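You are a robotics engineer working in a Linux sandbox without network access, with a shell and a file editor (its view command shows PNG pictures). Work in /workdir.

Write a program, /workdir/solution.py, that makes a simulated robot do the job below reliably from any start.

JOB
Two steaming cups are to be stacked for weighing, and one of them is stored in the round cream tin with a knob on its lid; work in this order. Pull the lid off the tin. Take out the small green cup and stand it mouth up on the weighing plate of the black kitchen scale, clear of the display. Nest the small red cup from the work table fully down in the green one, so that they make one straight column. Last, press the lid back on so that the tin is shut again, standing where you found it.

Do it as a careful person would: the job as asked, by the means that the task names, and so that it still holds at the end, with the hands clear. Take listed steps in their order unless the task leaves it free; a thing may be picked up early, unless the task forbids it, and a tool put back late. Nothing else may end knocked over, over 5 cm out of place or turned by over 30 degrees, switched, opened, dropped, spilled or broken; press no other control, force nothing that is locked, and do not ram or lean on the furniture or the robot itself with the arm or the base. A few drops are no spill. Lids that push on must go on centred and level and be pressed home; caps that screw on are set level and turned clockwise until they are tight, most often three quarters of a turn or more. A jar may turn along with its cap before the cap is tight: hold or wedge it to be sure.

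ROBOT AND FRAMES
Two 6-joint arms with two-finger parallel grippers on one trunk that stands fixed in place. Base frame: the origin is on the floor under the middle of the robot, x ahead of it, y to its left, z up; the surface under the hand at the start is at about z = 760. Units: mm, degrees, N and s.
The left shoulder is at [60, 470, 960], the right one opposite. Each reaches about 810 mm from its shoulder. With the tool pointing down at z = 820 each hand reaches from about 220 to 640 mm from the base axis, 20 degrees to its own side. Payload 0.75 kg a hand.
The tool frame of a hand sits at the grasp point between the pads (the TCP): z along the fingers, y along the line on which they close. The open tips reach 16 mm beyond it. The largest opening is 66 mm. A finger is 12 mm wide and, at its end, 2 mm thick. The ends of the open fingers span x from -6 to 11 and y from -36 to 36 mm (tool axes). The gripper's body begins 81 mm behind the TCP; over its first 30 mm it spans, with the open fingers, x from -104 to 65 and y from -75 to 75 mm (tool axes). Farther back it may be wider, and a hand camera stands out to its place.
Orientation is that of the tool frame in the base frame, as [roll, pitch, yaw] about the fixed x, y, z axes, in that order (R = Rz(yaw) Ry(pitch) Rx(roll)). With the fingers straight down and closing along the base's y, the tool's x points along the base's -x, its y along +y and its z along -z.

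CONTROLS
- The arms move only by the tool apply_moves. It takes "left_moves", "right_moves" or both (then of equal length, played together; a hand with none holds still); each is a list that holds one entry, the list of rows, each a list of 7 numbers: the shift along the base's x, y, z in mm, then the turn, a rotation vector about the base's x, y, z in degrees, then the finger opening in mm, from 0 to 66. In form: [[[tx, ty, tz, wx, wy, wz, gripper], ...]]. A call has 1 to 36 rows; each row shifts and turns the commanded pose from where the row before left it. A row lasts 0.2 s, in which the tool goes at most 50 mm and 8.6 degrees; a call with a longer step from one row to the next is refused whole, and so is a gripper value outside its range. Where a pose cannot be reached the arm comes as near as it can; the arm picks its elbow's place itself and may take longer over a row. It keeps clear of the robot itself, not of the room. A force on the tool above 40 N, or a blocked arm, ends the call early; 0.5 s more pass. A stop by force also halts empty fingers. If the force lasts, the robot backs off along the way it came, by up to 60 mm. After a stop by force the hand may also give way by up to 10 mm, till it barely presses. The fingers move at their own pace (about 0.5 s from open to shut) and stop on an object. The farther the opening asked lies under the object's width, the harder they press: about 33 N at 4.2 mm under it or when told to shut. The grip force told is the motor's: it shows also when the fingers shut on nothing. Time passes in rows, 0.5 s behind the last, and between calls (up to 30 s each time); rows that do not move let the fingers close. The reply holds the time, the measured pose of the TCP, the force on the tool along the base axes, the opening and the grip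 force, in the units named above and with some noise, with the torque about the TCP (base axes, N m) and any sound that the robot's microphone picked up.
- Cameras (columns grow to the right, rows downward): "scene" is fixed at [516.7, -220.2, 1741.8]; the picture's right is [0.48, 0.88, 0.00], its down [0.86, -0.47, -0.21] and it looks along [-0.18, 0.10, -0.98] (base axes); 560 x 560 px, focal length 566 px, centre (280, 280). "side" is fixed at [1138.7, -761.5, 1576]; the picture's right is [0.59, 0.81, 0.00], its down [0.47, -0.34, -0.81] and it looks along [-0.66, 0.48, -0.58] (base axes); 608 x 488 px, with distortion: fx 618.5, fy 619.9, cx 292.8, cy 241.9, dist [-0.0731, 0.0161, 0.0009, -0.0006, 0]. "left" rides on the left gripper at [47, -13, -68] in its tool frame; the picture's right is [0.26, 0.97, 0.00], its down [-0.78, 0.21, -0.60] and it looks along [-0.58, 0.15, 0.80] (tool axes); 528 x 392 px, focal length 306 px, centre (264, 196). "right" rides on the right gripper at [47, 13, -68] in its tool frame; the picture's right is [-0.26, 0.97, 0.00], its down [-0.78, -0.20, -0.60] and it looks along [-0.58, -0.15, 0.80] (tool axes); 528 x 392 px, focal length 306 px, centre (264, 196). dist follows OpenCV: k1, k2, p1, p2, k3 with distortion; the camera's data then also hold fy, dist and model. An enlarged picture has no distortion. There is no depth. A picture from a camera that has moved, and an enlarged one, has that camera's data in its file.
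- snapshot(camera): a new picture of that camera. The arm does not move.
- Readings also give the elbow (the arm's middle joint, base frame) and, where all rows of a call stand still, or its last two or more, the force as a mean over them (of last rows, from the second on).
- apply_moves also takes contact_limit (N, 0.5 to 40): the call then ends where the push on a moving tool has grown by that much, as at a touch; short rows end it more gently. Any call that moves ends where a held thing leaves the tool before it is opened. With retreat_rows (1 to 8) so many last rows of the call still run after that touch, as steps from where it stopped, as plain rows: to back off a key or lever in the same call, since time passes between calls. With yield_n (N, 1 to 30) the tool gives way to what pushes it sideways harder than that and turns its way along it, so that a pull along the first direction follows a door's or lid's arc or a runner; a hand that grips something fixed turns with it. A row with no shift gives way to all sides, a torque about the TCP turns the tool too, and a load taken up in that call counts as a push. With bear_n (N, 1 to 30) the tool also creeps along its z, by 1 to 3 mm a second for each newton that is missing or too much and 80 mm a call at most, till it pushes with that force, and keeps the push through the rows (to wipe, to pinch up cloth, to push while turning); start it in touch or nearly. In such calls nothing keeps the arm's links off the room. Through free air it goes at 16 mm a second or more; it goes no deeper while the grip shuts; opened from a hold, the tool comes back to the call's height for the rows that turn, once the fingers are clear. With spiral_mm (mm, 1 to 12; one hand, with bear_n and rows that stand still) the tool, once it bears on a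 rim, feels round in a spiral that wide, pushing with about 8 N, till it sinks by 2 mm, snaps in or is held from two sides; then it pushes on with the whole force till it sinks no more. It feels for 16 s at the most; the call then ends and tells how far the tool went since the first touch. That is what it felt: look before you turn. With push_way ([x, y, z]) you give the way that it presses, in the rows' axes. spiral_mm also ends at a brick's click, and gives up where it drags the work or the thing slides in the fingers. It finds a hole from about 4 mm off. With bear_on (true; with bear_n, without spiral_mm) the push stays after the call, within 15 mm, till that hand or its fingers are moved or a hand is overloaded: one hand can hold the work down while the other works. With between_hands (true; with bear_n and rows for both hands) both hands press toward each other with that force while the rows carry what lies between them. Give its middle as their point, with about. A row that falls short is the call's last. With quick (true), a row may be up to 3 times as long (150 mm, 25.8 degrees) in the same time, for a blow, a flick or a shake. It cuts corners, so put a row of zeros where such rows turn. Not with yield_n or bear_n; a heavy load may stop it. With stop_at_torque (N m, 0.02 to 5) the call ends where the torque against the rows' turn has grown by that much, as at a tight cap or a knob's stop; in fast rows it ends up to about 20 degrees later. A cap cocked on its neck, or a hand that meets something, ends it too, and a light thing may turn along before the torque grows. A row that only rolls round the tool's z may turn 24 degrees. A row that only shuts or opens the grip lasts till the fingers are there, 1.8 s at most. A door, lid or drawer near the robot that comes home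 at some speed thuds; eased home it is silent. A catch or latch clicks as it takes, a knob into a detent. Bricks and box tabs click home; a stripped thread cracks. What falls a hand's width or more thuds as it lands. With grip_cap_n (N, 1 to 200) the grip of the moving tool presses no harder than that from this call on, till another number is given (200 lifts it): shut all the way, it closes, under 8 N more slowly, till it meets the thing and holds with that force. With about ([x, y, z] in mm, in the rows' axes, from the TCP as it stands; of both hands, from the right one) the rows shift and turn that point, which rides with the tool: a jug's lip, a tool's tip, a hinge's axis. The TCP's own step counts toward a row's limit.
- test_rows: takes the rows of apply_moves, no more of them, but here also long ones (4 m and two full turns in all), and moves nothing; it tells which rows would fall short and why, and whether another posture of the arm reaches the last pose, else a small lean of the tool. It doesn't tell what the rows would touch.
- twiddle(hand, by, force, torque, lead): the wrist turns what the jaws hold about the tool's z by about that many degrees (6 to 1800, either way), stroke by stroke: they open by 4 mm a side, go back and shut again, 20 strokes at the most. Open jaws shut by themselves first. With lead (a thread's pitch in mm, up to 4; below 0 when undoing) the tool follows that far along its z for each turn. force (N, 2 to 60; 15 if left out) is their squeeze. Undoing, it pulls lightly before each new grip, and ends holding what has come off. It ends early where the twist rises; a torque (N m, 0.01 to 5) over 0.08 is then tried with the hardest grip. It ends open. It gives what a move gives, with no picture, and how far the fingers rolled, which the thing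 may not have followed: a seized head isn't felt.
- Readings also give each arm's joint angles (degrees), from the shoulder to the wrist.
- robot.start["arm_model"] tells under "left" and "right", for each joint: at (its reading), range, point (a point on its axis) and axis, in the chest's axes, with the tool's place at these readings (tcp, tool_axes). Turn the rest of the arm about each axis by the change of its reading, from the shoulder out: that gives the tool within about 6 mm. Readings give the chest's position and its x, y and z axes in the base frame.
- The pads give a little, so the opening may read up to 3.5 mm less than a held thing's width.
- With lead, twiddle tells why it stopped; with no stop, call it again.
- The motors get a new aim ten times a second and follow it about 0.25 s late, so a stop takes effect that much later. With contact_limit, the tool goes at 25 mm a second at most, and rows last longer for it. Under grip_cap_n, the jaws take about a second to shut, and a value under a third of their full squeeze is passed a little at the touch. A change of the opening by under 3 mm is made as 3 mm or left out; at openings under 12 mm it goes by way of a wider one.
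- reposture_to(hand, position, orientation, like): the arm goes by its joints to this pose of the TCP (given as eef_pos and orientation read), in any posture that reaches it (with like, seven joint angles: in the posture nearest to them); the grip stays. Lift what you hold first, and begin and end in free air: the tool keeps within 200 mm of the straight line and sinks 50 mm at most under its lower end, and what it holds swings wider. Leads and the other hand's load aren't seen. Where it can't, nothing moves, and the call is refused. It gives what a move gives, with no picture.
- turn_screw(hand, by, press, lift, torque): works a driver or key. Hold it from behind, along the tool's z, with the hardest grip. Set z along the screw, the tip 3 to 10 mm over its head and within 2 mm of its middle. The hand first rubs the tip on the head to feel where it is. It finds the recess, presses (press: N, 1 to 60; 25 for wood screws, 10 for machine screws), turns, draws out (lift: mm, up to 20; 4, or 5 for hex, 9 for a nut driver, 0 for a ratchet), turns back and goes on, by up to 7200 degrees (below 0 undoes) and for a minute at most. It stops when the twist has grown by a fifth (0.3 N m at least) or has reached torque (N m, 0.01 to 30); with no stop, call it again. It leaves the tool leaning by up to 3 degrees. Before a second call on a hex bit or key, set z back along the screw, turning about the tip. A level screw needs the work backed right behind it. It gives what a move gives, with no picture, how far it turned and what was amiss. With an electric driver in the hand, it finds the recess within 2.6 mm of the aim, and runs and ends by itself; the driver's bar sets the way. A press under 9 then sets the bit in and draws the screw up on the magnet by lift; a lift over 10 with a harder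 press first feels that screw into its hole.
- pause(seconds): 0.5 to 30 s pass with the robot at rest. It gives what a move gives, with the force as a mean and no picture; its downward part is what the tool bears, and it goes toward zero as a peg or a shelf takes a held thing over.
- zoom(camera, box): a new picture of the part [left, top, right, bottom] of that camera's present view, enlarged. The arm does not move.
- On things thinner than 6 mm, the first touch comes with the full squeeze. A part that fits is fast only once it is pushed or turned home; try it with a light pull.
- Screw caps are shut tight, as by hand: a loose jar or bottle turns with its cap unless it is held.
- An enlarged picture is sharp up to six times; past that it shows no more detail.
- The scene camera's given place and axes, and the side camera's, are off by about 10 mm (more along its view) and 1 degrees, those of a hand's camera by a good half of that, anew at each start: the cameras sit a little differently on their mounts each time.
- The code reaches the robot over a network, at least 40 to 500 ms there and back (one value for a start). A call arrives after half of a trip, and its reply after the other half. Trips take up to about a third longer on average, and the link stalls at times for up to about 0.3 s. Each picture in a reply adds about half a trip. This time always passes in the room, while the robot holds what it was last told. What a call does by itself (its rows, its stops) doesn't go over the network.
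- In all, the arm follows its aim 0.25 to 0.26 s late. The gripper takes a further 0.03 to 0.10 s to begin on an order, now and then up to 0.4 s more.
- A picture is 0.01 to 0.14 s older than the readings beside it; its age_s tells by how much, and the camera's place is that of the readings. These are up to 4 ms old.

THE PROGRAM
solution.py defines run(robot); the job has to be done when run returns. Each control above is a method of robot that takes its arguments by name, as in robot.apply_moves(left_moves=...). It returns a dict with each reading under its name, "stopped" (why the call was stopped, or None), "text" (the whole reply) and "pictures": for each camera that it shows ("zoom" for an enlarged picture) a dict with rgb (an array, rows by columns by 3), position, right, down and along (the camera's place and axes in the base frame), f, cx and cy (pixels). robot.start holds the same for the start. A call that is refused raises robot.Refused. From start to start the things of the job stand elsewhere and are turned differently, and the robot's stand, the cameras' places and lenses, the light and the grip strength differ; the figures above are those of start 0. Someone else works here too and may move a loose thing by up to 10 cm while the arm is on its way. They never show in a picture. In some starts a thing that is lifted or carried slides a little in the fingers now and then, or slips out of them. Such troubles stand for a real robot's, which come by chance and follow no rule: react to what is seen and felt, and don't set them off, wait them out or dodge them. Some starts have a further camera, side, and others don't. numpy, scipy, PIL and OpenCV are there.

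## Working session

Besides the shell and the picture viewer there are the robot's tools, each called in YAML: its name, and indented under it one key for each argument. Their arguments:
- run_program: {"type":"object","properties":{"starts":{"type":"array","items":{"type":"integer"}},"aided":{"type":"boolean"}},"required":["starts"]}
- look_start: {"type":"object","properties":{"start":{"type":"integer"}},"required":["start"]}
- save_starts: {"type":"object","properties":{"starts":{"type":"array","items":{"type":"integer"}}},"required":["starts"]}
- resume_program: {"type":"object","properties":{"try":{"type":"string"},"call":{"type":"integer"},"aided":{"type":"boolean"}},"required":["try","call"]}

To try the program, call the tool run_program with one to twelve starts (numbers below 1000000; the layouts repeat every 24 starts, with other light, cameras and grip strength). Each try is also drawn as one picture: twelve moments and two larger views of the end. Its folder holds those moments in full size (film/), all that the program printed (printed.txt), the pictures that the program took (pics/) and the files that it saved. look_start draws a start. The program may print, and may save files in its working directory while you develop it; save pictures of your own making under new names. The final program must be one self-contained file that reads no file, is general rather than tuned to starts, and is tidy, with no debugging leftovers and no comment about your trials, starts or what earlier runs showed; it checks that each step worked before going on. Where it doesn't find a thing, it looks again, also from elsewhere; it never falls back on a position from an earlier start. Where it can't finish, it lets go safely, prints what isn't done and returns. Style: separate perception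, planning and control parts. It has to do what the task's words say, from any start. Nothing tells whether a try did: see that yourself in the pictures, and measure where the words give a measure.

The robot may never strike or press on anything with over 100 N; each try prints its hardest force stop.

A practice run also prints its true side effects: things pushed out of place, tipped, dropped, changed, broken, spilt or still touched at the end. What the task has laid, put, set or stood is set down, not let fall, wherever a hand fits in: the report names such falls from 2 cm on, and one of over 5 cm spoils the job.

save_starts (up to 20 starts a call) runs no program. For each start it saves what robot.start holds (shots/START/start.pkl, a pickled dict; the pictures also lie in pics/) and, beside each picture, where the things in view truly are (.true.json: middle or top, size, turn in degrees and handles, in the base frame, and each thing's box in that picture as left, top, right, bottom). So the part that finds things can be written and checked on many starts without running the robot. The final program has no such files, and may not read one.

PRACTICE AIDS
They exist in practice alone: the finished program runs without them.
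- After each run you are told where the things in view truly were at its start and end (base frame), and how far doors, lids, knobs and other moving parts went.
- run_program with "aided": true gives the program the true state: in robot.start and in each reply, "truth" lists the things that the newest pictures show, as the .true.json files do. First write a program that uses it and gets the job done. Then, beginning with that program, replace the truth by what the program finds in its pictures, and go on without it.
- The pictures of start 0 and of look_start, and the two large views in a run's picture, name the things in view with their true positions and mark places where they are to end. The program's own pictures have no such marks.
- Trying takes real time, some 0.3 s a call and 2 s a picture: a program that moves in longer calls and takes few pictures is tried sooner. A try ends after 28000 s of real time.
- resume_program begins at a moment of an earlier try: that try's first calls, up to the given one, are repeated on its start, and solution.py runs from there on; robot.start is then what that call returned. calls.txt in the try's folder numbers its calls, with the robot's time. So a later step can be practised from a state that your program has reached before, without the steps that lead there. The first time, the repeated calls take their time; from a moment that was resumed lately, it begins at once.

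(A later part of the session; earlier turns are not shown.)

```bash
cd /workdir && ls && ls src dev && wc -l src/*.py && cat src/f_job.py
```

```text
dev
pics
runs
shots
solution.py
src
start0
view
dev:
build.py
common.py
d.sh
data.py
dbg.py
e1.py
e10.py
e11.py
e12.py
e13.py
e14.py
e2.py
e3.py
e4.py
e5.py
e6.py
e7.py
e8.py
e9.py
ed.py
final_v1.py
fing.py
kin.py
lib0.py
marg.py
mk.sh
mont.py
new_scale.py
p.sh
res.py
sheet.py
sm.py
sumr.py
t1.py
t10.py
t11.py
t12.py
t13.py
t14.py
t15.py
t16.py
t17.py
t18.py
t19.py
t2.py
t20.py
t21.py
t22.py
t3.py
t30.py
t31.py
t32.py
t33.py
t34.py
t35.py
t36.py
t37.py
t38.py
t39.py
t4.py
t40.py
t41.py
t42.py
t43.py
t44.py
t5.py
t6.py
t7.py
t8.py
t9.py
v1.py
v2.py
v3.py
v4.py
v5.py
v6.py
v7.py
x0.py
x1.py
x2.py
x3.py
x4.py
x5.py

src:
a_head.py
b_view.py
c1_mount.py
c2_fit.py
c3_find.py
d1_plan.py
d2_arm.py
e_hand.py
f_job.py
  101 src/a_head.py
   73 src/b_view.py
   71 src/c1_mount.py
  172 src/c2_fit.py
  170 src/c3_find.py
  195 src/d1_plan.py
  159 src/d2_arm.py
  144 src/e_hand.py
  450 src/f_job.py
 1535 total


# ------------------------------------------------------------------- the job

class Job:
    """The four steps. Each call of a step looks whether its result holds, and acts if it does not."""

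    STEPS = {"open_tin": "pull the lid off the tin",
             "place_green": "stand the green cup on the weighing plate",
             "nest_red": "nest the red cup in the green one",
             "shut_tin": "press the lid back on the tin"}
    LOOKOUTS = [(x, y) for x in (330, 500) for y in (-420, -170, 80, 330)]
    CLEARANCE = 20.0
    ROUNDS, SEARCHES = 40, 4

    def __init__(self, robot):
        self.robot = robot
        self.hands = [Hand(robot, "right"), Hand(robot, "left")]
        self.cameras = [camera for camera in ("scene", "side") if camera in robot.start["pictures"]]
        self.places, self.rests, self.bad_spots = {}, {}, []
        self.plate = self.tin_found = None
        self.done = set()

    # -- finding things

    def nearest_hand(self, place):
        return min(self.hands, key=lambda hand: apart(place, hand.kin.shoulder))

    def look_at(self, hand, place, distance):
        """Points an empty hand's camera at a place, with the other hand out of the way."""
        for other in self.hands:
            if other is not hand:
                other.stand_aside()
        short = place - 0.3 * distance * hand.kin.heading(place)[:, 0]
        hand.travel(*least_lean(hand.kin, short, distance))
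        hand.calibrate()

    def views(self):
        """Views of the table: from the fixed cameras, then from the hands at place after place."""
        for camera in self.cameras:
            for hand in self.hands:
                hand.stand_aside()
            yield View(self.robot.snapshot(camera=camera)["pictures"][camera])
        for x, y in self.LOOKOUTS:
            hand = self.nearest_hand([x, y, 0])
            self.look_at(hand, np.array([x, y, TABLE]), 300)
            hand.look()
            yield hand.view()

    def guesses(self, name):
        """Where to look for a thing: where it was last, then wherever something like it shows."""
        if name in self.places:
            yield self.places[name]
        for view in self.views():
            tried = []
            for place in (place for height in HEIGHTS[name] for place in find_round(view, name, height)):
                if all(apart(place, earlier) > 30 for earlier in tried):
                    tried.append(place)
                    yield place

    def locate(self, name, hand_for):
        """Finds a thing with the camera of the hand that hand_for names for its place.
        At first sight it has to stand at its usual height, which rules out look-alikes."""
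        for place, distance in zip(self.guesses(name), cycle((150, 200, 125))):
            for _ in range(2):
                hand = hand_for(place)
                self.look_at(hand, place, distance)
                fit = hand.find(name, place)
                if fit is None or hand is hand_for(fit.centre) and apart(fit.centre, place) < 50:
                    break
                place = fit.centre
            if fit and (name in self.places or abs(fit.centre[2] - HEIGHTS[name][0]) < 11):
                self.places[name] = fit.centre
                return hand, fit
        raise Missing(f"{NAMES[name]} is not to be found")

    def locate_tin(self, hand, guess):
        """Measures the open tin's mouth from close by."""
        self.look_at(hand, guess, 70)
        mouth = hand.find("tin", guess)
        if mouth is None:
            raise Setback("the tin is not where it was seen")
        self.places["tin"] = mouth.centre

    def survey_plate(self, name, cup):
        """Reckons the middle of the weighing plate from a measured cup, in a view that shows both."""
        for view in self.views():
            scale = find_scale(view)
            if scale:
                seen = [place for place in find_round(view, name, cup[2]) if apart(place, cup) < 55]
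                self.plate = scale.plate + ((cup - seen[0]) * FLAT if seen else 0)
                return
        raise Missing("the scale is not to be found")

    def clear_of_things(self, name, spots):
        """Whether the thing could stand at the spots, as far as is known."""
        taken = [(place, RADII[other] + 35) for other, place in self.others(name).items()]
        taken += [(place, 60) for place in self.bad_spots]
        return np.all([apart(spots, place) > RADII[name] + room for place, room in taken], 0)

    def find_spot(self, hand, name, near, suits):
        """A bare place on the table that suits, as near to a point as may be, for a thing to stand on."""
        radius = RADII[name] + 15
        landmarks = [*self.places.values()] + [self.plate] * (self.plate is not None)
        for shift in ([0, 0, 0], [110, 0, 0], [-80, 0, 0], [0, -150, 0], [0, 150, 0]):
            self.look_at(hand, at_height(near, TABLE) + shift, 300)
            hand.look()
            spots, room = free_spots(hand.view(), radius, landmarks)
            spots = spots[np.argsort(apart(spots, near) - 2 * np.minimum(room, radius + 25))] + SIZES[name] * UP
            for spot in spots[self.clear_of_things(name, spots)]:
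                if suits(spot):
                    return spot
        raise Missing("there is no free place on the table")

    def lid_spot(self, hand):
        """The lid's place on the table, beside the tin on the hand's own side."""
        def suits(spot):
            return hand.kin.strain(spot + 110 * UP, hand.kin.facing(spot)) < 0.7

        spot = self.rests.get("lid")
        if spot is None or not (suits(spot) and self.clear_of_things("lid", spot)):
            near = self.places["tin"] + [0, np.sign(hand.kin.shoulder[1]) * 150, 0]
            self.rests["lid"] = self.find_spot(hand, "lid", near, suits)
        return self.rests["lid"]

    def cup_spot(self, hand, name):
        """A place where one hand can stand a cup for the other to take."""
        def suits(spot):
            return all(apart(spot, each.kin.shoulder) < (STANDING_REACH if each is hand else TAKING_REACH)
                       for each in self.hands)
        return self.find_spot(hand, name, np.array([self.places[name][0] - 170, 0, 0]), suits)

    # -- handling things

    def holder(self, name):
        """The hand that holds the thing, if any; whatever else is held is set down."""
        for hand in self.hands:
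            if hand.load and hand.load.name != name:
                self.set_down(hand)
        return next((hand for hand in self.hands if hand.load), None)

    def others(self, name):
        return {other: place for other, place in self.places.items() if other != name}

    def take_lid(self, hand, lid, refuge):
        """Grips the lid by its knob and lifts it."""
        rotation = plan_knob_hold(hand.kin, lid, self.others("lid"))

        def above(height):
            return lambda fit: (fit.centre - rotation @ [FINGERTIP[0], 0, height], rotation)

        hand.move(*above(90)(lid))
        lid = hand.home_in("lid", lid, above(40), 4)
        hand.grip(45)
        lid = hand.home_in("lid", lid, above(6))
        hand.relax()
        hand.grip(0)
        hand.load = Load("lid", *hand.in_tool(lid), refuge)
        hand.move(hand.position + 30 * UP, hand.rotation, step=6)
        hand.inspect_load()

    def take_cup(self, hand, name, target, refuge):
        """Pinches a cup so that it can be stood on the target."""
        cup = self.locate(name, lambda _: hand)[1]
        if cup.tilt > LYING:
            raise Setback(f"{NAMES[name]} has fallen over")
        mouth = hand.measure("tin", Fit(at_height(cup.centre, TABLE + TIN_HEIGHT)), 35)
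        if mouth:
            self.locate_tin(hand, mouth.centre)
            cup = hand.measure(name, cup, 12) or cup
        pinch = plan_pinch(hand.kin, cup, self.others(name), target)[1]
        nested = name == "red" and apart(cup.centre, self.places["green"]) < 25
        depth = NEST_STEP - 4 if nested else PINCH_DEPTH[name]
        hand.travel(*pinch.pose(cup, 0, 70))
        hand.grip(pinch.OPENING)
        cup = hand.home_in(name, cup, lambda fit: pinch.pose(fit, 0, 9))
        hand.move(*pinch.pose(cup, 1), step=4)
        hand.move(*pinch.pose(cup, depth), step=4)
        hand.relax()
        hand.grip(0, PINCH_FORCE)
        if not nested or name not in self.rests:
            self.rests[name] = cup.centre
        hand.load = Load(name, *pinch.held(depth), self.rests[name] if refuge is None else refuge)
        hand.move(hand.position + 30 * UP, hand.rotation, step=8)
        hand.inspect_load()

    def fetch_cup(self, name, cup, target, leeway):
        """Takes up a cup that is to go to the target, or to within leeway of it, and returns the hand.
        Where no hand can do both, the cup is stood where both reach it instead."""
        others = self.others(name)
        for short in range(0, leeway + 1, 5):
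            stands = [target + short * unit((hand.kin.shoulder - target) * FLAT) for hand in self.hands]
            costs = [plan_pinch(hand.kin, cup, others, stand)[0] for hand, stand in zip(self.hands, stands)]
            if min(costs) < 1:
                hand, stand = self.hands[np.argmin(costs)], stands[np.argmin(costs)]
                self.take_cup(hand, name, stand, stand if name == "green" else None)
                return hand
        hand = min(self.hands, key=lambda hand: plan_pinch(hand.kin, cup, others)[0])
        spot = self.cup_spot(hand, name)
        self.take_cup(hand, name, spot, spot)
        self.set_down(hand)
        return None

    def standing_cup(self, name):
        """Finds a cup; one that has fallen over is first set on its foot again."""
        for _ in range(4):
            hand, cup = self.locate(name, self.nearest_hand)
            if cup.tilt < LYING:
                return cup
            if cup.tilt < MOUTH_DOWN:
                self.tip_upright(hand, name, cup)
            else:
                self.turn_over(hand, name, cup)
        raise Setback(f"{NAMES[name]} does not stand up")

    def tip_upright(self, hand, name, cup):
        """Tips a cup that lies on its side onto its foot."""
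        rotation, before, after = plan_tipping(hand.kin, cup, self.others(name))
        back = -55 * rotation[:, 2]
        hand.move(before + back, rotation)
        hand.grip(0, PINCH_FORCE)
        hand.settle(before + back / 2, rotation, step=10)
        hand.move(before, rotation, step=6)
        hand.move(after, rotation, step=4)
        hand.move(after + back, rotation, step=10)
        hand.grip(OPEN)

    def turn_over(self, hand, name, cup):
        """Lays a cup that is mouth down on its side."""
        grip, lay = plan_turn_over(hand.kin, cup, self.others(name))

        def across(back):
            return lambda fit: (fit.centre + 17 * UP - grip @ [FINGERTIP[0], 0, 8 + back], grip)

        hand.travel(*across(90)(cup))
        cup = hand.home_in(name, cup, across(35), 2)
        hand.settle(*across(0)(cup), step=8)
        hand.relax()
        hand.grip(0, PINCH_FORCE)
        offset = hand.in_tool(cup)[0]
        hand.move(hand.position + 70 * UP, grip, step=10)
        hand.move(hand.position, lay)
        low = cup.centre + (CUP_RADIUS + 6) * UP
        hand.settle(low - lay @ offset, lay, step=8)
        hand.release()

    def stance(self, hand, centre):
        """The best tool rotation with which to hold the load upright at a place."""
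        poses = [hand.pose_for(centre, hand.kin.facing(centre, spin=spin)) for spin in SPINS]
        return min(poses, key=lambda pose: standing_cost(hand.kin, pose, self.others(hand.load.name), centre))[1]

    def carry(self, hand, centre, rotation):
        """Brings the load to a place in the air, no higher than the things on the way call for."""
        name = hand.load.name
        way = np.linspace(hand.load_pose()[0], centre, 40)
        ground = np.full(len(way), TABLE + SCALE_HEIGHT)
        for other, place in self.others(name).items():
            ground = np.maximum(ground, place[2] * (apart(way, place) < RADII[name] + RADII[other] + 25))
        ground = self.CLEARANCE + np.minimum(np.maximum.accumulate(ground), np.maximum.accumulate(ground[::-1])[::-1])
        rise = ground[0] - hand.load_points()[:, 2].min()
        if rise > 4:
            hand.move(hand.position + rise * UP, hand.rotation, step=15)
        steps = np.diff(ground)
        for at in [*(np.flatnonzero(steps > 0) + 1), *np.flatnonzero(steps < 0)]:
            hand.move(*hand.pose_for(at_height(way[at], ground[at] + SIZES[name]), rotation), step=22)
        hand.move(*hand.pose_for(at_height(centre, max(ground[-1] + SIZES[name], centre[2])), rotation), step=22)
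        hand.inspect_load()

    def set_down(self, hand):
        """Stands the load on its place, and lets go only once it is felt to rest there."""
        name, centre = hand.load.name, hand.load.refuge
        rotation = self.stance(hand, centre)
        self.carry(hand, centre + 25 * UP, rotation)
        hand.move(*hand.pose_for(centre + 25 * UP, rotation), step=15)
        if not hand.touch_down(*hand.pose_for(centre, rotation), 12, 28):
            self.bad_spots.append(centre)
            hand.load.refuge = self.places["tin"] + LID_RISE * UP if name == "lid" else self.places[name]
            raise Setback(f"there is nothing to stand {NAMES[name]} on")
        self.places[name] = hand.load_pose()[0]
        hand.release()

    def lower_into_green(self, hand):
        """Nests the held red cup in the green one, measured anew on the way. Tells whether it sits right."""
        green = self.places["green"]
        rotation = self.stance(hand, green + NEST_STEP * UP)

        def over(place, height):
            return hand.pose_for(place + height * UP, rotation)

        lookout = hand.vantage("green", green, over(green, 49), 0.55)
        self.carry(hand, lookout[0] + lookout[1] @ hand.load.offset, rotation)
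        fit = hand.measure("green", Fit(green), 22)
        if fit is None or apart(fit.centre, self.plate) > PLATE_LEEWAY + 12:
            self.done.discard("place_green")
            raise Setback("the green cup is not where it was stood")
        green = hand.home_in("green", fit, lambda fit: hand.vantage(
            "green", fit.centre, over(fit.centre, 44), 0.4), 5).centre
        self.places["green"] = green
        hand.move(*over(green, 38), step=12)
        hand.inspect_load()
        hand.settle(*over(green, 24), step=8)
        if not hand.touch_down(*over(green, NEST_STEP), 4, 10):
            raise Setback("the red cup has missed the green one")
        hand.release()
        hand.look()
        red = fit_shape(hand.view(), "red", Fit(green + NEST_STEP * UP), 12, 10, 8)
        self.places["red"] = red.centre
        sunk = abs(red.centre[2] - green[2] - NEST_STEP) < 6
        return red.agree > 0.5 and sunk and red.tilt < 4 and apart(red.centre, green) < 12

    def seat_lid(self, hand):
        """Hooks the tilted lid over the tin's near wall, draws it up to that wall, which
        centres the two on each other, then levels it and presses it home."""
        tin = self.places["tin"]
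        heading, rotation = hand.kin.heading(tin), hand.kin.facing(tin)

        def lid_at(tilt, shift, height):
            leaning = heading @ turn([0, -tilt, 0])
            hook = tin + heading @ [shift - TIN_RADIUS, 0, height]
            return hand.pose_for(hook + leaning @ [TIN_RADIUS, 0, LID_HEIGHT], rotation, leaning[:, 2])

        self.carry(hand, tin + heading @ [-15, 0, LID_HEIGHT + 25], rotation)
        hand.settle(*lid_at(12, -9, 8), step=12)
        hand.move(*lid_at(12, -9, -6), step=5)
        hand.move(*lid_at(12, 4, -6), step=4, learn=False)
        hand.follow([lid_at(tilt, 4, -6) for tilt in (10, 8, 6, 4, 2, 0)], learn=False)
        if not hand.touch_down(*lid_at(0, 3, -LID_OVERLAP), 3, 9):
            raise Setback("the lid has missed the tin")
        hand.press_home()
        if hand.snapped and apart(tin, self.tin_found) > TIN_LEEWAY:
            hand.relax()
            hand.move(hand.position + (self.tin_found - tin) * FLAT, hand.rotation, step=5, learn=False)
            hand.press_home()
        self.places["lid"] = hand.load_pose()[0]
        hand.release()

    # -- the steps

    def open_tin(self):
        """Done when the lid is seen to lie on the table."""
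        hand = self.holder("lid")
        if hand is None:
            hand, lid = self.locate("lid", self.nearest_hand)
            if lies_on_table(lid):
                return True
            self.note_tin(lid)
            spot = self.lid_spot(hand)
            lid = self.locate("lid", lambda _: hand)[1]
            self.note_tin(lid)
            self.take_lid(hand, lid, spot)
        self.set_down(hand)
        return False

    def note_tin(self, lid):
        """The shut tin, with the green cup in it, stands under its lid."""
        if "tin" not in self.places or lid.tilt < 2:
            self.places["tin"] = self.tin_found = lid.centre - LID_RISE * UP
            self.places["green"] = at_height(lid.centre, TABLE + CUP_HEIGHT)

    def place_green(self):
        """Done when the green cup is seen upright near the middle of the plate."""
        hand = self.holder("green")
        if hand is None:
            cup = self.standing_cup("green")
            self.survey_plate("green", cup.centre)
            if apart(cup.centre, self.plate) < PLATE_LEEWAY and cup.tilt < UPRIGHT:
                return True
            hand = self.fetch_cup("green", cup, self.plate + CUP_HEIGHT * UP, 15)
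        if hand:
            self.set_down(hand)
        return False

    def nest_red(self):
        """Done when the red cup is seen level and fully down in the green one."""
        hand = self.holder("red")
        if hand is None:
            hand = self.fetch_cup("red", self.standing_cup("red"), self.places["green"] + NEST_STEP * UP, 0)
        return hand is not None and self.lower_into_green(hand)

    def shut_tin(self):
        """Done when the lid was heard to snap in and is seen level and fully down on the tin."""
        hand = self.holder("lid")
        if hand is None:
            hand, lid = self.locate("lid", self.nearest_hand)
            home = abs(lid.centre[2] - self.places["tin"][2] - LID_RISE) < 3.5 and lid.tilt < 2.5
            if home and any(each.snapped for each in self.hands):
                return True
            if not lies_on_table(lid):
                spot = self.lid_spot(hand)
                self.take_lid(hand, self.locate("lid", lambda _: hand)[1], spot)
                self.set_down(hand)
                return False
            hand, tin = self.locate("tin", self.nearest_hand)
            self.locate_tin(hand, tin.centre)
            spot = self.lid_spot(hand)
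            self.take_lid(hand, self.locate("lid", lambda _: hand)[1], spot)
        self.seat_lid(hand)
        return False

    def recover(self):
        """Backs off after a setback, keeping hold of whatever is still held."""
        for hand in self.hands:
            hand.skew_spread = hand.UNKNOWN_SKEW
            with suppress(Setback):
                if hand.opening != OPEN:
                    hand.move(hand.position + 15 * UP, hand.rotation, step=8)
            if hand.load and hand.width < LEAST_WIDTH[hand.load.name]:
                self.places[hand.load.name] = at_height(hand.load_pose()[0], TABLE + SIZES[hand.load.name])
                hand.load = None
            with suppress(Setback):
                if hand.load:
                    hand.inspect_load()
                elif hand.opening != OPEN:
                    hand.release()

    def pending(self):
        return [step for step in self.STEPS if step not in self.done]

    def work(self):
        """Takes the steps in their order, and returns those that are left undone."""
        searches_in_vain = 0
        for _ in range(self.ROUNDS):
            if not self.pending() or searches_in_vain == self.SEARCHES:
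                break
            step = self.pending()[0]
            try:
                if getattr(self, step)():
                    self.done.add(step)
            except Setback as setback:
                print("Setback:", setback)
                searches_in_vain += isinstance(setback, Missing)
                self.recover()
        self.finish()
        return [self.STEPS[step] for step in self.pending()]

    def finish(self):
        """Sets down what is still held and takes the hands clear."""
        for _ in range(3):
            try:
                self.holder(None)
                for hand in self.hands:
                    hand.stand_aside()
                return
            except Setback:
                self.recover()


def run(robot):
    undone = Job(robot).work()
    print("Not done: " + "; ".join(undone) if undone else "The job is done.")
```

```bash
cd /workdir && cat src/a_head.py src/b_view.py src/c1_mount.py src/c2_fit.py
```

```text
"""Opens the tin, stands its green cup on the scale, nests the red cup in it and shuts the tin.

Perception fits the things' outlines to pictures, planning chooses grips and postures, control
moves the arms, and the job ties these together in four steps, each checked before the next.

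Lengths are in mm and angles in degrees, in the robot's base frame. A cup's or the tin's
place is the middle of its rim; the lid's place is the middle of its knob.
"""
import re
from contextlib import suppress
from itertools import cycle

import cv2
import numpy as np
from scipy import ndimage
from scipy.optimize import least_squares
from scipy.spatial.transform import Rotation

UP = np.array([0.0, 0.0, 1.0])
FLAT = np.array([1.0, 1.0, 0.0])
CIRCLE = np.array([[np.cos(angle), np.sin(angle), 0.0] for angle in np.radians(np.arange(0, 360, 3))])

# The robot. Reaches are spans from the shoulder: to the wrist, and (level) to a cup.
TOOL_DOWN = np.diag([-1.0, 1.0, -1.0])
FINGERTIP = np.array([2.5, 0.0, 16.0])
OPEN = 66.0
WRIST, LINK = 200.0, 303.0
EASY_REACH, FULL_REACH = 575.0, 586.0
STANDING_REACH, TAKING_REACH = 655.0, 680.0

# The shapes of the things.
TABLE = 760.0
SCALE_HALF, SCALE_HEIGHT = np.array([110.0, 85.0, 0.0]), 18.0
PLATE_CENTRE = np.array([18.0, 0.0, 0.0])
DISPLAY_CENTRE, DISPLAY_HALF = np.array([-86.0, 0.0, 0.0]), np.array([13.0, 31.0, 0.0])
CUP_RADIUS, CUP_HEIGHT, CUP_SLOPE, NEST_STEP = 30.0, 29.0, 21.5, 11.0
TIN_RADIUS, TIN_HEIGHT = 63.5, 80.0
LID_RADIUS, LID_HEIGHT, LID_OVERLAP = 66.0, 39.0, 14.0
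LID_RISE = LID_HEIGHT - LID_OVERLAP

CUPS = ("red", "green")
NAMES = {"red": "the red cup", "green": "the green cup", "lid": "the lid", "tin": "the tin"}
RADII = {"red": CUP_RADIUS, "green": CUP_RADIUS, "lid": LID_RADIUS, "tin": TIN_RADIUS}
SIZES = {"red": CUP_HEIGHT, "green": CUP_HEIGHT, "lid": LID_HEIGHT}

# The heights at which each thing is looked for, the usual one first: the lid may be on the tin,
# on the table, or leaning between the two.
HEIGHTS = {"red": [TABLE + CUP_HEIGHT], "green": [TABLE + CUP_HEIGHT], "tin": [TABLE + TIN_HEIGHT],
           "lid": [TABLE + TIN_HEIGHT + LID_RISE, TABLE + LID_HEIGHT, TABLE + TIN_HEIGHT - 8]}

# How the things are handled: forces in N, and what counts as held, in place or fallen.
PINCH_FORCE, LID_PRESS = 20.0, 34.0
PINCH_DEPTH = {"green": 13.0, "red": 9.0}
LEAST_WIDTH = {"red": 0.9, "green": 0.9, "lid": 6.0}
PLATE_LEEWAY, TIN_LEEWAY = 22.0, 10.0
UPRIGHT, LYING, MOUTH_DOWN = 6.0, 42.0, 120.0


class Setback(Exception):
    """A step did not go as planned, and is to be taken up again from what is seen."""


class Missing(Setback):
    """A whole search has been in vain."""


def turn(vector):
    """Rotation matrix of a rotation vector."""
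    return cv2.Rodrigues(np.radians(np.asarray(vector, float)))[0]


def turn_vector(matrix):
    return Rotation.from_matrix(matrix).as_rotvec(degrees=True)


def unit(vector):
    vector = np.asarray(vector, float)
    return vector / np.maximum(np.linalg.norm(vector, axis=-1, keepdims=True), 1e-9)


def tilt_to(axis, start=UP):
    """The least rotation that takes the unit vector start to axis."""
    cross = np.cross(start, axis)
    return turn(unit(cross) * np.degrees(np.arctan2(np.linalg.norm(cross), np.dot(start, axis))))


def apart(first, second):
    """Level distance between points."""
    return np.linalg.norm((np.asarray(first) - second)[..., :2], axis=-1)


def at_height(point, height):
    return np.r_[point[:2], height]


def in_workspace(place):
    return 150 < place[0] < 700 and abs(place[1]) < 650


# ---------------------------------------------------------------- perception


class View:
    """A picture with the pinhole model and pose of its camera."""

    def __init__(self, picture, position=None, axes=None):
        self.f, self.centre = picture["f"], np.array([picture["cx"], picture["cy"]]) - 0.5
        self.rgb = np.ascontiguousarray(picture["rgb"])
        if picture.get("dist") is not None:
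            (cx, cy), f = self.centre, self.f
            lens = np.array([[f, 0, cx], [0, picture.get("fy", f), cy], [0, 0, 1]])
            self.rgb = cv2.undistort(self.rgb, lens, np.array(picture["dist"]), None,
                                     np.array([[f, 0, cx], [0, f, cy], [0, 0, 1]]))
        self.position = np.array(picture["position"] if position is None else position, float)
        self.axes = np.array([picture[k] for k in ("right", "down", "along")]).T if axes is None else axes
        self.size = np.array(self.rgb.shape[1::-1])
        self.hidden = np.zeros(self.rgb.shape[:2], bool)

    def project(self, points):
        local = (np.asarray(points, float) - self.position) @ self.axes
        return self.centre + self.f * local[..., :2] / np.maximum(local[..., 2:], 1.0)

    def ray(self, pixels):
        flat = (np.asarray(pixels, float) - self.centre) / self.f
        return np.concatenate([flat, np.ones_like(flat[..., :1])], -1) @ self.axes.T

    def on_level(self, pixels, height):
        ray = self.ray(pixels)
        return self.position + ray * (height - self.position[2]) / np.minimum(ray[..., 2:], -1e-3)

    def pixels_per_mm(self, point):
        return self.f / max((np.asarray(point) - self.position) @ self.axes[:, 2], 1.0)

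    def shows(self, pixels, margin=2):
        inside = np.all((pixels >= margin) & (pixels <= self.size - 1 - margin), -1)
        at = np.clip(np.rint(pixels), 0, self.size - 1).astype(int)
        return inside & ~self.hidden[at[..., 1], at[..., 0]]

    def hide(self, points):
        """Marks what the convex hull of the points covers."""
        hull = cv2.convexHull(np.rint(self.project(points).clip(-4000, 4000)).astype(np.int32))
        mask = cv2.fillConvexPoly(np.zeros(self.hidden.shape, np.uint8), hull, 1)
        self.hidden |= cv2.dilate(mask, np.ones((9, 9), np.uint8)) > 0


def sample(image, pixels):
    """Bilinear values of an image at an array of pixels."""
    grid = np.asarray(pixels, np.float32).reshape(-1, pixels.shape[-2], 2)
    values = cv2.remap(image, grid, None, cv2.INTER_LINEAR, borderMode=cv2.BORDER_REPLICATE)
    return values.reshape(pixels.shape[:-1] + image.shape[2:])


def smooth(image, sigma):
    return cv2.GaussianBlur(np.asarray(image, np.float32), (0, 0), sigma)


def fall(field, pixels, normals, half=1.0):
    """How much a field falls outward across the points; of colours, how much they change."""
    along = normals[..., ::-1] * [1, -1]
    drop = sum(sample(field, pixels + k * along - half * normals) - sample(field, pixels + k * along + half * normals)
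               for k in (-1.5, 0, 1.5)) / 3
    return np.linalg.norm(drop, axis=-1) if field.ndim == 3 else drop


def find_edges(field, pixels, normals, reach):
    """The strongest edge within reach along each normal: its pixels and strengths."""
    offsets = np.arange(-reach - 0.5, reach + 0.6, 0.5)
    drop = fall(field, pixels[:, None] + normals[:, None] * offsets[:, None], normals[:, None])
    best = (drop * (1 - 0.4 * (offsets / reach) ** 2))[:, 1:-1].argmax(1) + 1
    before, peak, after = (drop[np.arange(len(best)), best + k] for k in (-1, 0, 1))
    bend = np.minimum(before - 2 * peak + after, -1e-9)
    found = offsets[best] + 0.5 * np.clip(0.5 * (before - after) / bend, -1, 1)
    return pixels + normals * found[:, None], np.where(peak >= np.maximum(before, after), peak, 0)


def finger_edges(width):
    """The outline of both fingers as their camera sees it: segments in the tool frame."""
    edges = []
    for side in (-1, 1):
        for start, end in (([13.8, 16.1, -16], [7.8, 2.9, 14]), ([6, 0, 16], [-1, 0, 16]),
                           ([-3.1, 0.2, 14], [-18.7, 4.5, -29])):
            edges.append([(np.array(p) + [0, width / 2, 0]) * [1, side, 1] for p in (start, end)])
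    return np.array(edges)


def finger_hulls(width):
    """Convex pieces that cover both fingers, in the tool frame."""
    tip = [[7.4, 0, 16], [7.4, 2, 16], [-2.4, 0, 16], [-2.4, 2, 16]]
    waist = [[16, 21, -27], [21, 4, -27], [-18, 4, -27], [-14, 21, -27]]
    root = [[22, 29, -38], [24, 34, -45], [22, 5, -38], [26, 5, -52], [-26, 6, -52], [-22, 27, -52]]
    return [(np.array(piece) + [0, width / 2, 0]) * [1, side, 1]
            for piece in (tip + waist, waist + root) for side in (-1, 1)]


class Mount:
    """Where a hand's camera sits in the tool frame, measured on the fingers that it shows."""

    def __init__(self, picture, position, rotation):
        given = View(picture)
        self.given = (rotation.T @ (given.position - position), rotation.T @ given.axes)
        self.position, self.axes = self.given
        self.brightest = 0.0
        self.pictures, self.measured = 0, False

    def add(self, picture, width):
        """Takes a picture of the open fingers; over several, the background turns light."""
        self.pictures += 1
        view = View(picture, *self.given)
        grey = smooth(view.rgb.mean(2), 0.8)
        self.brightest = np.maximum(self.brightest, grey / np.percentile(grey, 85))
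        dark = -np.minimum(self.brightest, 1.0).astype(np.float32)
        edges = finger_edges(width)
        steps = np.linspace(0, 1, 12)[:, None]
        points = edges[:, :1] * (1 - steps) + edges[:, 1:] * steps
        sides = np.sign(edges[:, :1, 1:2])

        def outline(change):
            view.position, view.axes = self.given[0] + change[:3], turn(change[3:]) @ self.given[1]
            pixels = view.project(points)
            normals = unit(pixels[:, -1:] - pixels[:, :1])[..., ::-1] * [-1, 1] * sides
            return pixels.reshape(-1, 2), np.broadcast_to(normals, pixels.shape).reshape(-1, 2)

        shifts = np.mgrid[-15:15.1:1.5, -15:15.1:1.5, -18:18.1:3].reshape(3, -1).T
        normals = outline(np.zeros(6))[1]
        scores = np.clip(fall(dark, view.project(points.reshape(-1, 3) - shifts[:, None]), normals, 4), -0.3, 0.3)
        change = np.r_[shifts[scores.mean(1).argmax()], 0, 0, 0]
        for reach in (9, 5, 2.5):
            found, strength = find_edges(dark, *outline(change), reach)
            used = (strength > 0.06) & view.shows(found)

            def misfit(x):
                pixels, normals = outline(x)
                return np.r_[((found - pixels) * normals).sum(1) * used, x / [20, 20, 20, 1, 1, 1]]
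            change = least_squares(misfit, change, loss="soft_l1", f_scale=0.4, max_nfev=15).x
        agree = (used & (np.abs(misfit(change)[:-6]) < 1.0)).reshape(6, -1).mean(1)
        if agree.min() >= 0.5 and agree.mean() >= 0.8:
            self.position, self.axes = self.given[0] + change[:3], turn(change[3:]) @ self.given[1]
            self.measured = True

    def view(self, picture, position, rotation, width):
        """The picture as a view in the base frame, with the fingers masked."""
        view = View(picture, position + rotation @ self.position, rotation @ self.axes)
        for hull in finger_hulls(width):
            view.hide(position + hull @ rotation.T)
        return view

def channels(view, sigma=0.9):
    """Red, green and blue, scaled so that the light parts of the picture are near 1."""
    rgb = smooth(view.rgb, sigma)
    return np.moveaxis(rgb / np.float32(np.percentile(rgb[::4, ::4].mean(2), 85)), 2, 0)


def redness(view):
    r, g, _ = channels(view)
    return r - g


def greenness(view):
    r, g, b = channels(view)
    return g - (r + b) / 2


def woodiness(view):
    r, _, b = channels(view)
    return (r - b) / (r + b + 0.05)


def darkness(view):
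    return -channels(view).mean(0)


def log_brightness(view):
    return np.log(0.08 + channels(view).mean(0))


def colour(view):
    r, g, b = channels(view)
    return np.dstack([(r + g + b) / 3, 2 * (r - g), 1.5 * (g - b)])


class Part:
    """A convex solid of revolution about z: its profile (radius, height), the picture field that falls
    at its outline, the least fall that counts as an edge, and the share of the outline that can show one."""

    def __init__(self, profile, field, contrast, count=90, clear=1.0):
        self.points = np.concatenate([radius * CIRCLE + height * UP for radius, height in profile])
        angles = np.linspace(0, 2 * np.pi, count, endpoint=False)
        self.normals = np.c_[np.cos(angles), np.sin(angles)]
        self.field, self.contrast, self.clear = field, contrast, clear

    def outline(self, view, centre, rotation):
        """The points of the solid, in its own frame, that lie on its outline in the view."""
        return self.points[(view.project(centre + self.points @ rotation.T) @ self.normals.T).argmax(0)]


CUP_PROFILE = [(30.0, 0), (30.2, -0.8), (20.0, -26.5), (18.5, -29.0)]
LID_PROFILE = [(64.8, -39), (65.4, -37), (64.6, -22.8), (61.6, -19.6), (57.7, -17.4), (18, -12.4)]
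KNOB_PROFILE = [(8.5, -4.2), (10.2, -2), (10.4, 0.5), (9.4, 3.5), (7, 5)]
SHAPES = {
    "red": [Part(CUP_PROFILE, redness, 0.04)],
    "green": [Part(CUP_PROFILE, greenness, 0.025)],
    "lid": [Part(KNOB_PROFILE, woodiness, 0.03, 48, 0.75), Part(LID_PROFILE, colour, 0.03, 120)],
    "tin": [Part([(61.5, 0)], darkness, 0.04, 120)],
}
AXIS_ERROR = {"red": 1.5, "green": 1.5, "lid": 0.3, "tin": 2.5}

FALLEN_TILTS = {"red": (25, 45, 61, 75, 155, 175), "green": (25, 45, 61, 75, 155, 175), "lid": range(10, 66, 7)}


def body_points(name, centre, axis):
    return centre + SHAPES[name][-1].points @ tilt_to(axis).T


class Fit:
    """The pose of a round thing, and how much of its outline bears it out."""

    def __init__(self, centre, axis=UP, seen=0.0, agree=0.0):
        self.centre, self.axis, self.seen, self.agree = centre, axis, seen, agree

    @property
    def tilt(self):
        return np.degrees(np.arccos(np.clip(self.axis[2], -1, 1)))

    @property
    def rest_axis(self):
        """The axis, with a tilt too small to be real left out."""
        return self.axis if self.tilt > UPRIGHT else UP


def outline_contrast(view, part, field, pose, centres, half):
    """How well the picture bears out a part's outline, with the pose shifted to each of the centres."""
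    rotation = tilt_to(pose.axis)
    pixels = view.project(centres[:, None] + part.outline(view, pose.centre, rotation)[::2] @ rotation.T)
    drop = np.clip(fall(field, pixels, part.normals[::2], half) / part.contrast, -2, 5)
    return (drop * view.shows(pixels)).mean(1)


def search_shape(view, parts, fields, guess, spread, height_spread, pinned):
    """The centre near the guess where the outline has the most contrast."""
    scale = view.pixels_per_mm(guess.centre)
    step = max(2.5 / scale, spread / 16)
    across = np.arange(-spread, spread + step / 2, step)
    heights = np.linspace(-height_spread, height_spread, 2 * int(np.ceil(height_spread / 6)) + 1)
    shifts = np.stack(np.meshgrid(across, across, heights), -1).reshape(-1, 3)
    centres = guess.centre + shifts - np.outer(shifts @ pinned, pinned)
    half = max(1.5, 0.7 * step * scale)
    return centres[sum(outline_contrast(view, *each, guess, centres, half) for each in zip(parts, fields)).argmax()]


def fallen_poses(view, name, place, count=14):
    """The likeliest poses of a fallen thing whose knob or middle is seen at a place."""
    part, poses = SHAPES[name][-1], []
    field = np.ascontiguousarray(part.field(view))
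    along_sight = np.array([view.on_level(view.project(place), TABLE + height) for height in range(12, 130, 8)])
    for tilt in FALLEN_TILTS[name]:
        for azimuth in range(0, 360, 20 if name in CUPS else 10):
            axis = turn(UP * azimuth) @ turn([0, tilt, 0]) @ UP
            centres = along_sight[:8] + 12 * axis if name in CUPS else along_sight
            scores = outline_contrast(view, part, field, Fit(place, axis), centres, 2.5 * view.pixels_per_mm(place))
            poses.append((scores.max(), Fit(centres[scores.argmax()], axis)))
    return [pose for _, pose in sorted(poses, key=lambda entry: -entry[0])[:count]]


def fit_shape(view, name, guess, spread, height_spread, tilt_spread, pinned=np.zeros(3)):
    """Fits a round thing to its outline. The spreads tell how well the guess is known;
    along a pinned direction, its centre and axis are known exactly."""
    parts = SHAPES[name]
    fields = [np.ascontiguousarray(part.field(view)) for part in parts]
    guessed = tilt_to(guess.axis)

    def rotation_of(x):
        return guessed @ turn(np.r_[x[3:], 0])

    state = np.r_[search_shape(view, parts, fields, guess, spread, height_spread, pinned), 0, 0]
    scale = view.pixels_per_mm(guess.centre)
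    for reach in (max(4, 3 * scale), max(3, 1.6 * scale), 2.5, 2):
        rotation = rotation_of(state)
        points = [part.outline(view, state[:3], rotation) for part in parts]
        edges, visible, strong = [], [], []
        for part, field, own in zip(parts, fields, points):
            pixels = view.project(state[:3] + own @ rotation.T)
            found, strength = find_edges(field, pixels, part.normals, reach)
            edges.append(found)
            visible.append(view.shows(pixels) & view.shows(found))
            strong.append(strength > part.contrast)
        used = np.concatenate(visible) & np.concatenate(strong)
        points, edges = np.vstack(points), np.vstack(edges)
        normals = np.vstack([part.normals for part in parts])

        def misfit(x):
            return ((edges - view.project(x[:3] + points @ rotation_of(x).T)) * normals).sum(1)

        def cost(x):
            robust = misfit(x)[used] / (0.12 * reach)
            robust = np.sign(robust) * np.sqrt(np.log1p(robust ** 2))
            shift, swing = x[:3] - guess.centre, np.degrees(rotation_of(x)[:, 2] - guess.axis)
            return np.r_[0.4 * robust, shift[2] / height_spread, x[3:] / tilt_spread,
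                         3 * shift @ pinned, 2 * swing @ pinned]
        state = least_squares(cost, state, max_nfev=20).x
    good = np.split(used & (np.abs(misfit(state)) < 1.2), np.cumsum([len(v) for v in visible])[:-1])
    return Fit(state[:3], rotation_of(state)[:, 2], min(v.mean() for v in visible),
               min(g.sum() / max(v.sum(), 1) / part.clear for g, v, part in zip(good, visible, parts)))


def best_fit(view, name, guesses, spread, height_spread, tilt_spread):
    """The best fit from any of the guesses, or None where the picture bears none out."""
    def merit(fit):
        lowest = body_points(name, fit.centre, fit.axis)[:, 2].min() - TABLE
        unreal = name in CUPS and (lowest < -7 or fit.tilt > MOUTH_DOWN and lowest > SCALE_HEIGHT + 5)
        return fit.agree * (fit.seen > 0.25 and not unreal)

    fits = sorted((fit_shape(view, name, guess, spread, height_spread, tilt_spread) for guess in guesses), key=merit)
    leaders = fits[-1 - len(fits) // 8:]
    fits += [fit_shape(view, name, fit, 4, 8, tilt_spread) for fit in leaders if 0.3 < fit.agree < 0.8]
    fit = max(fits, key=merit)
    return fit if merit(fit) > 0.5 else None
```

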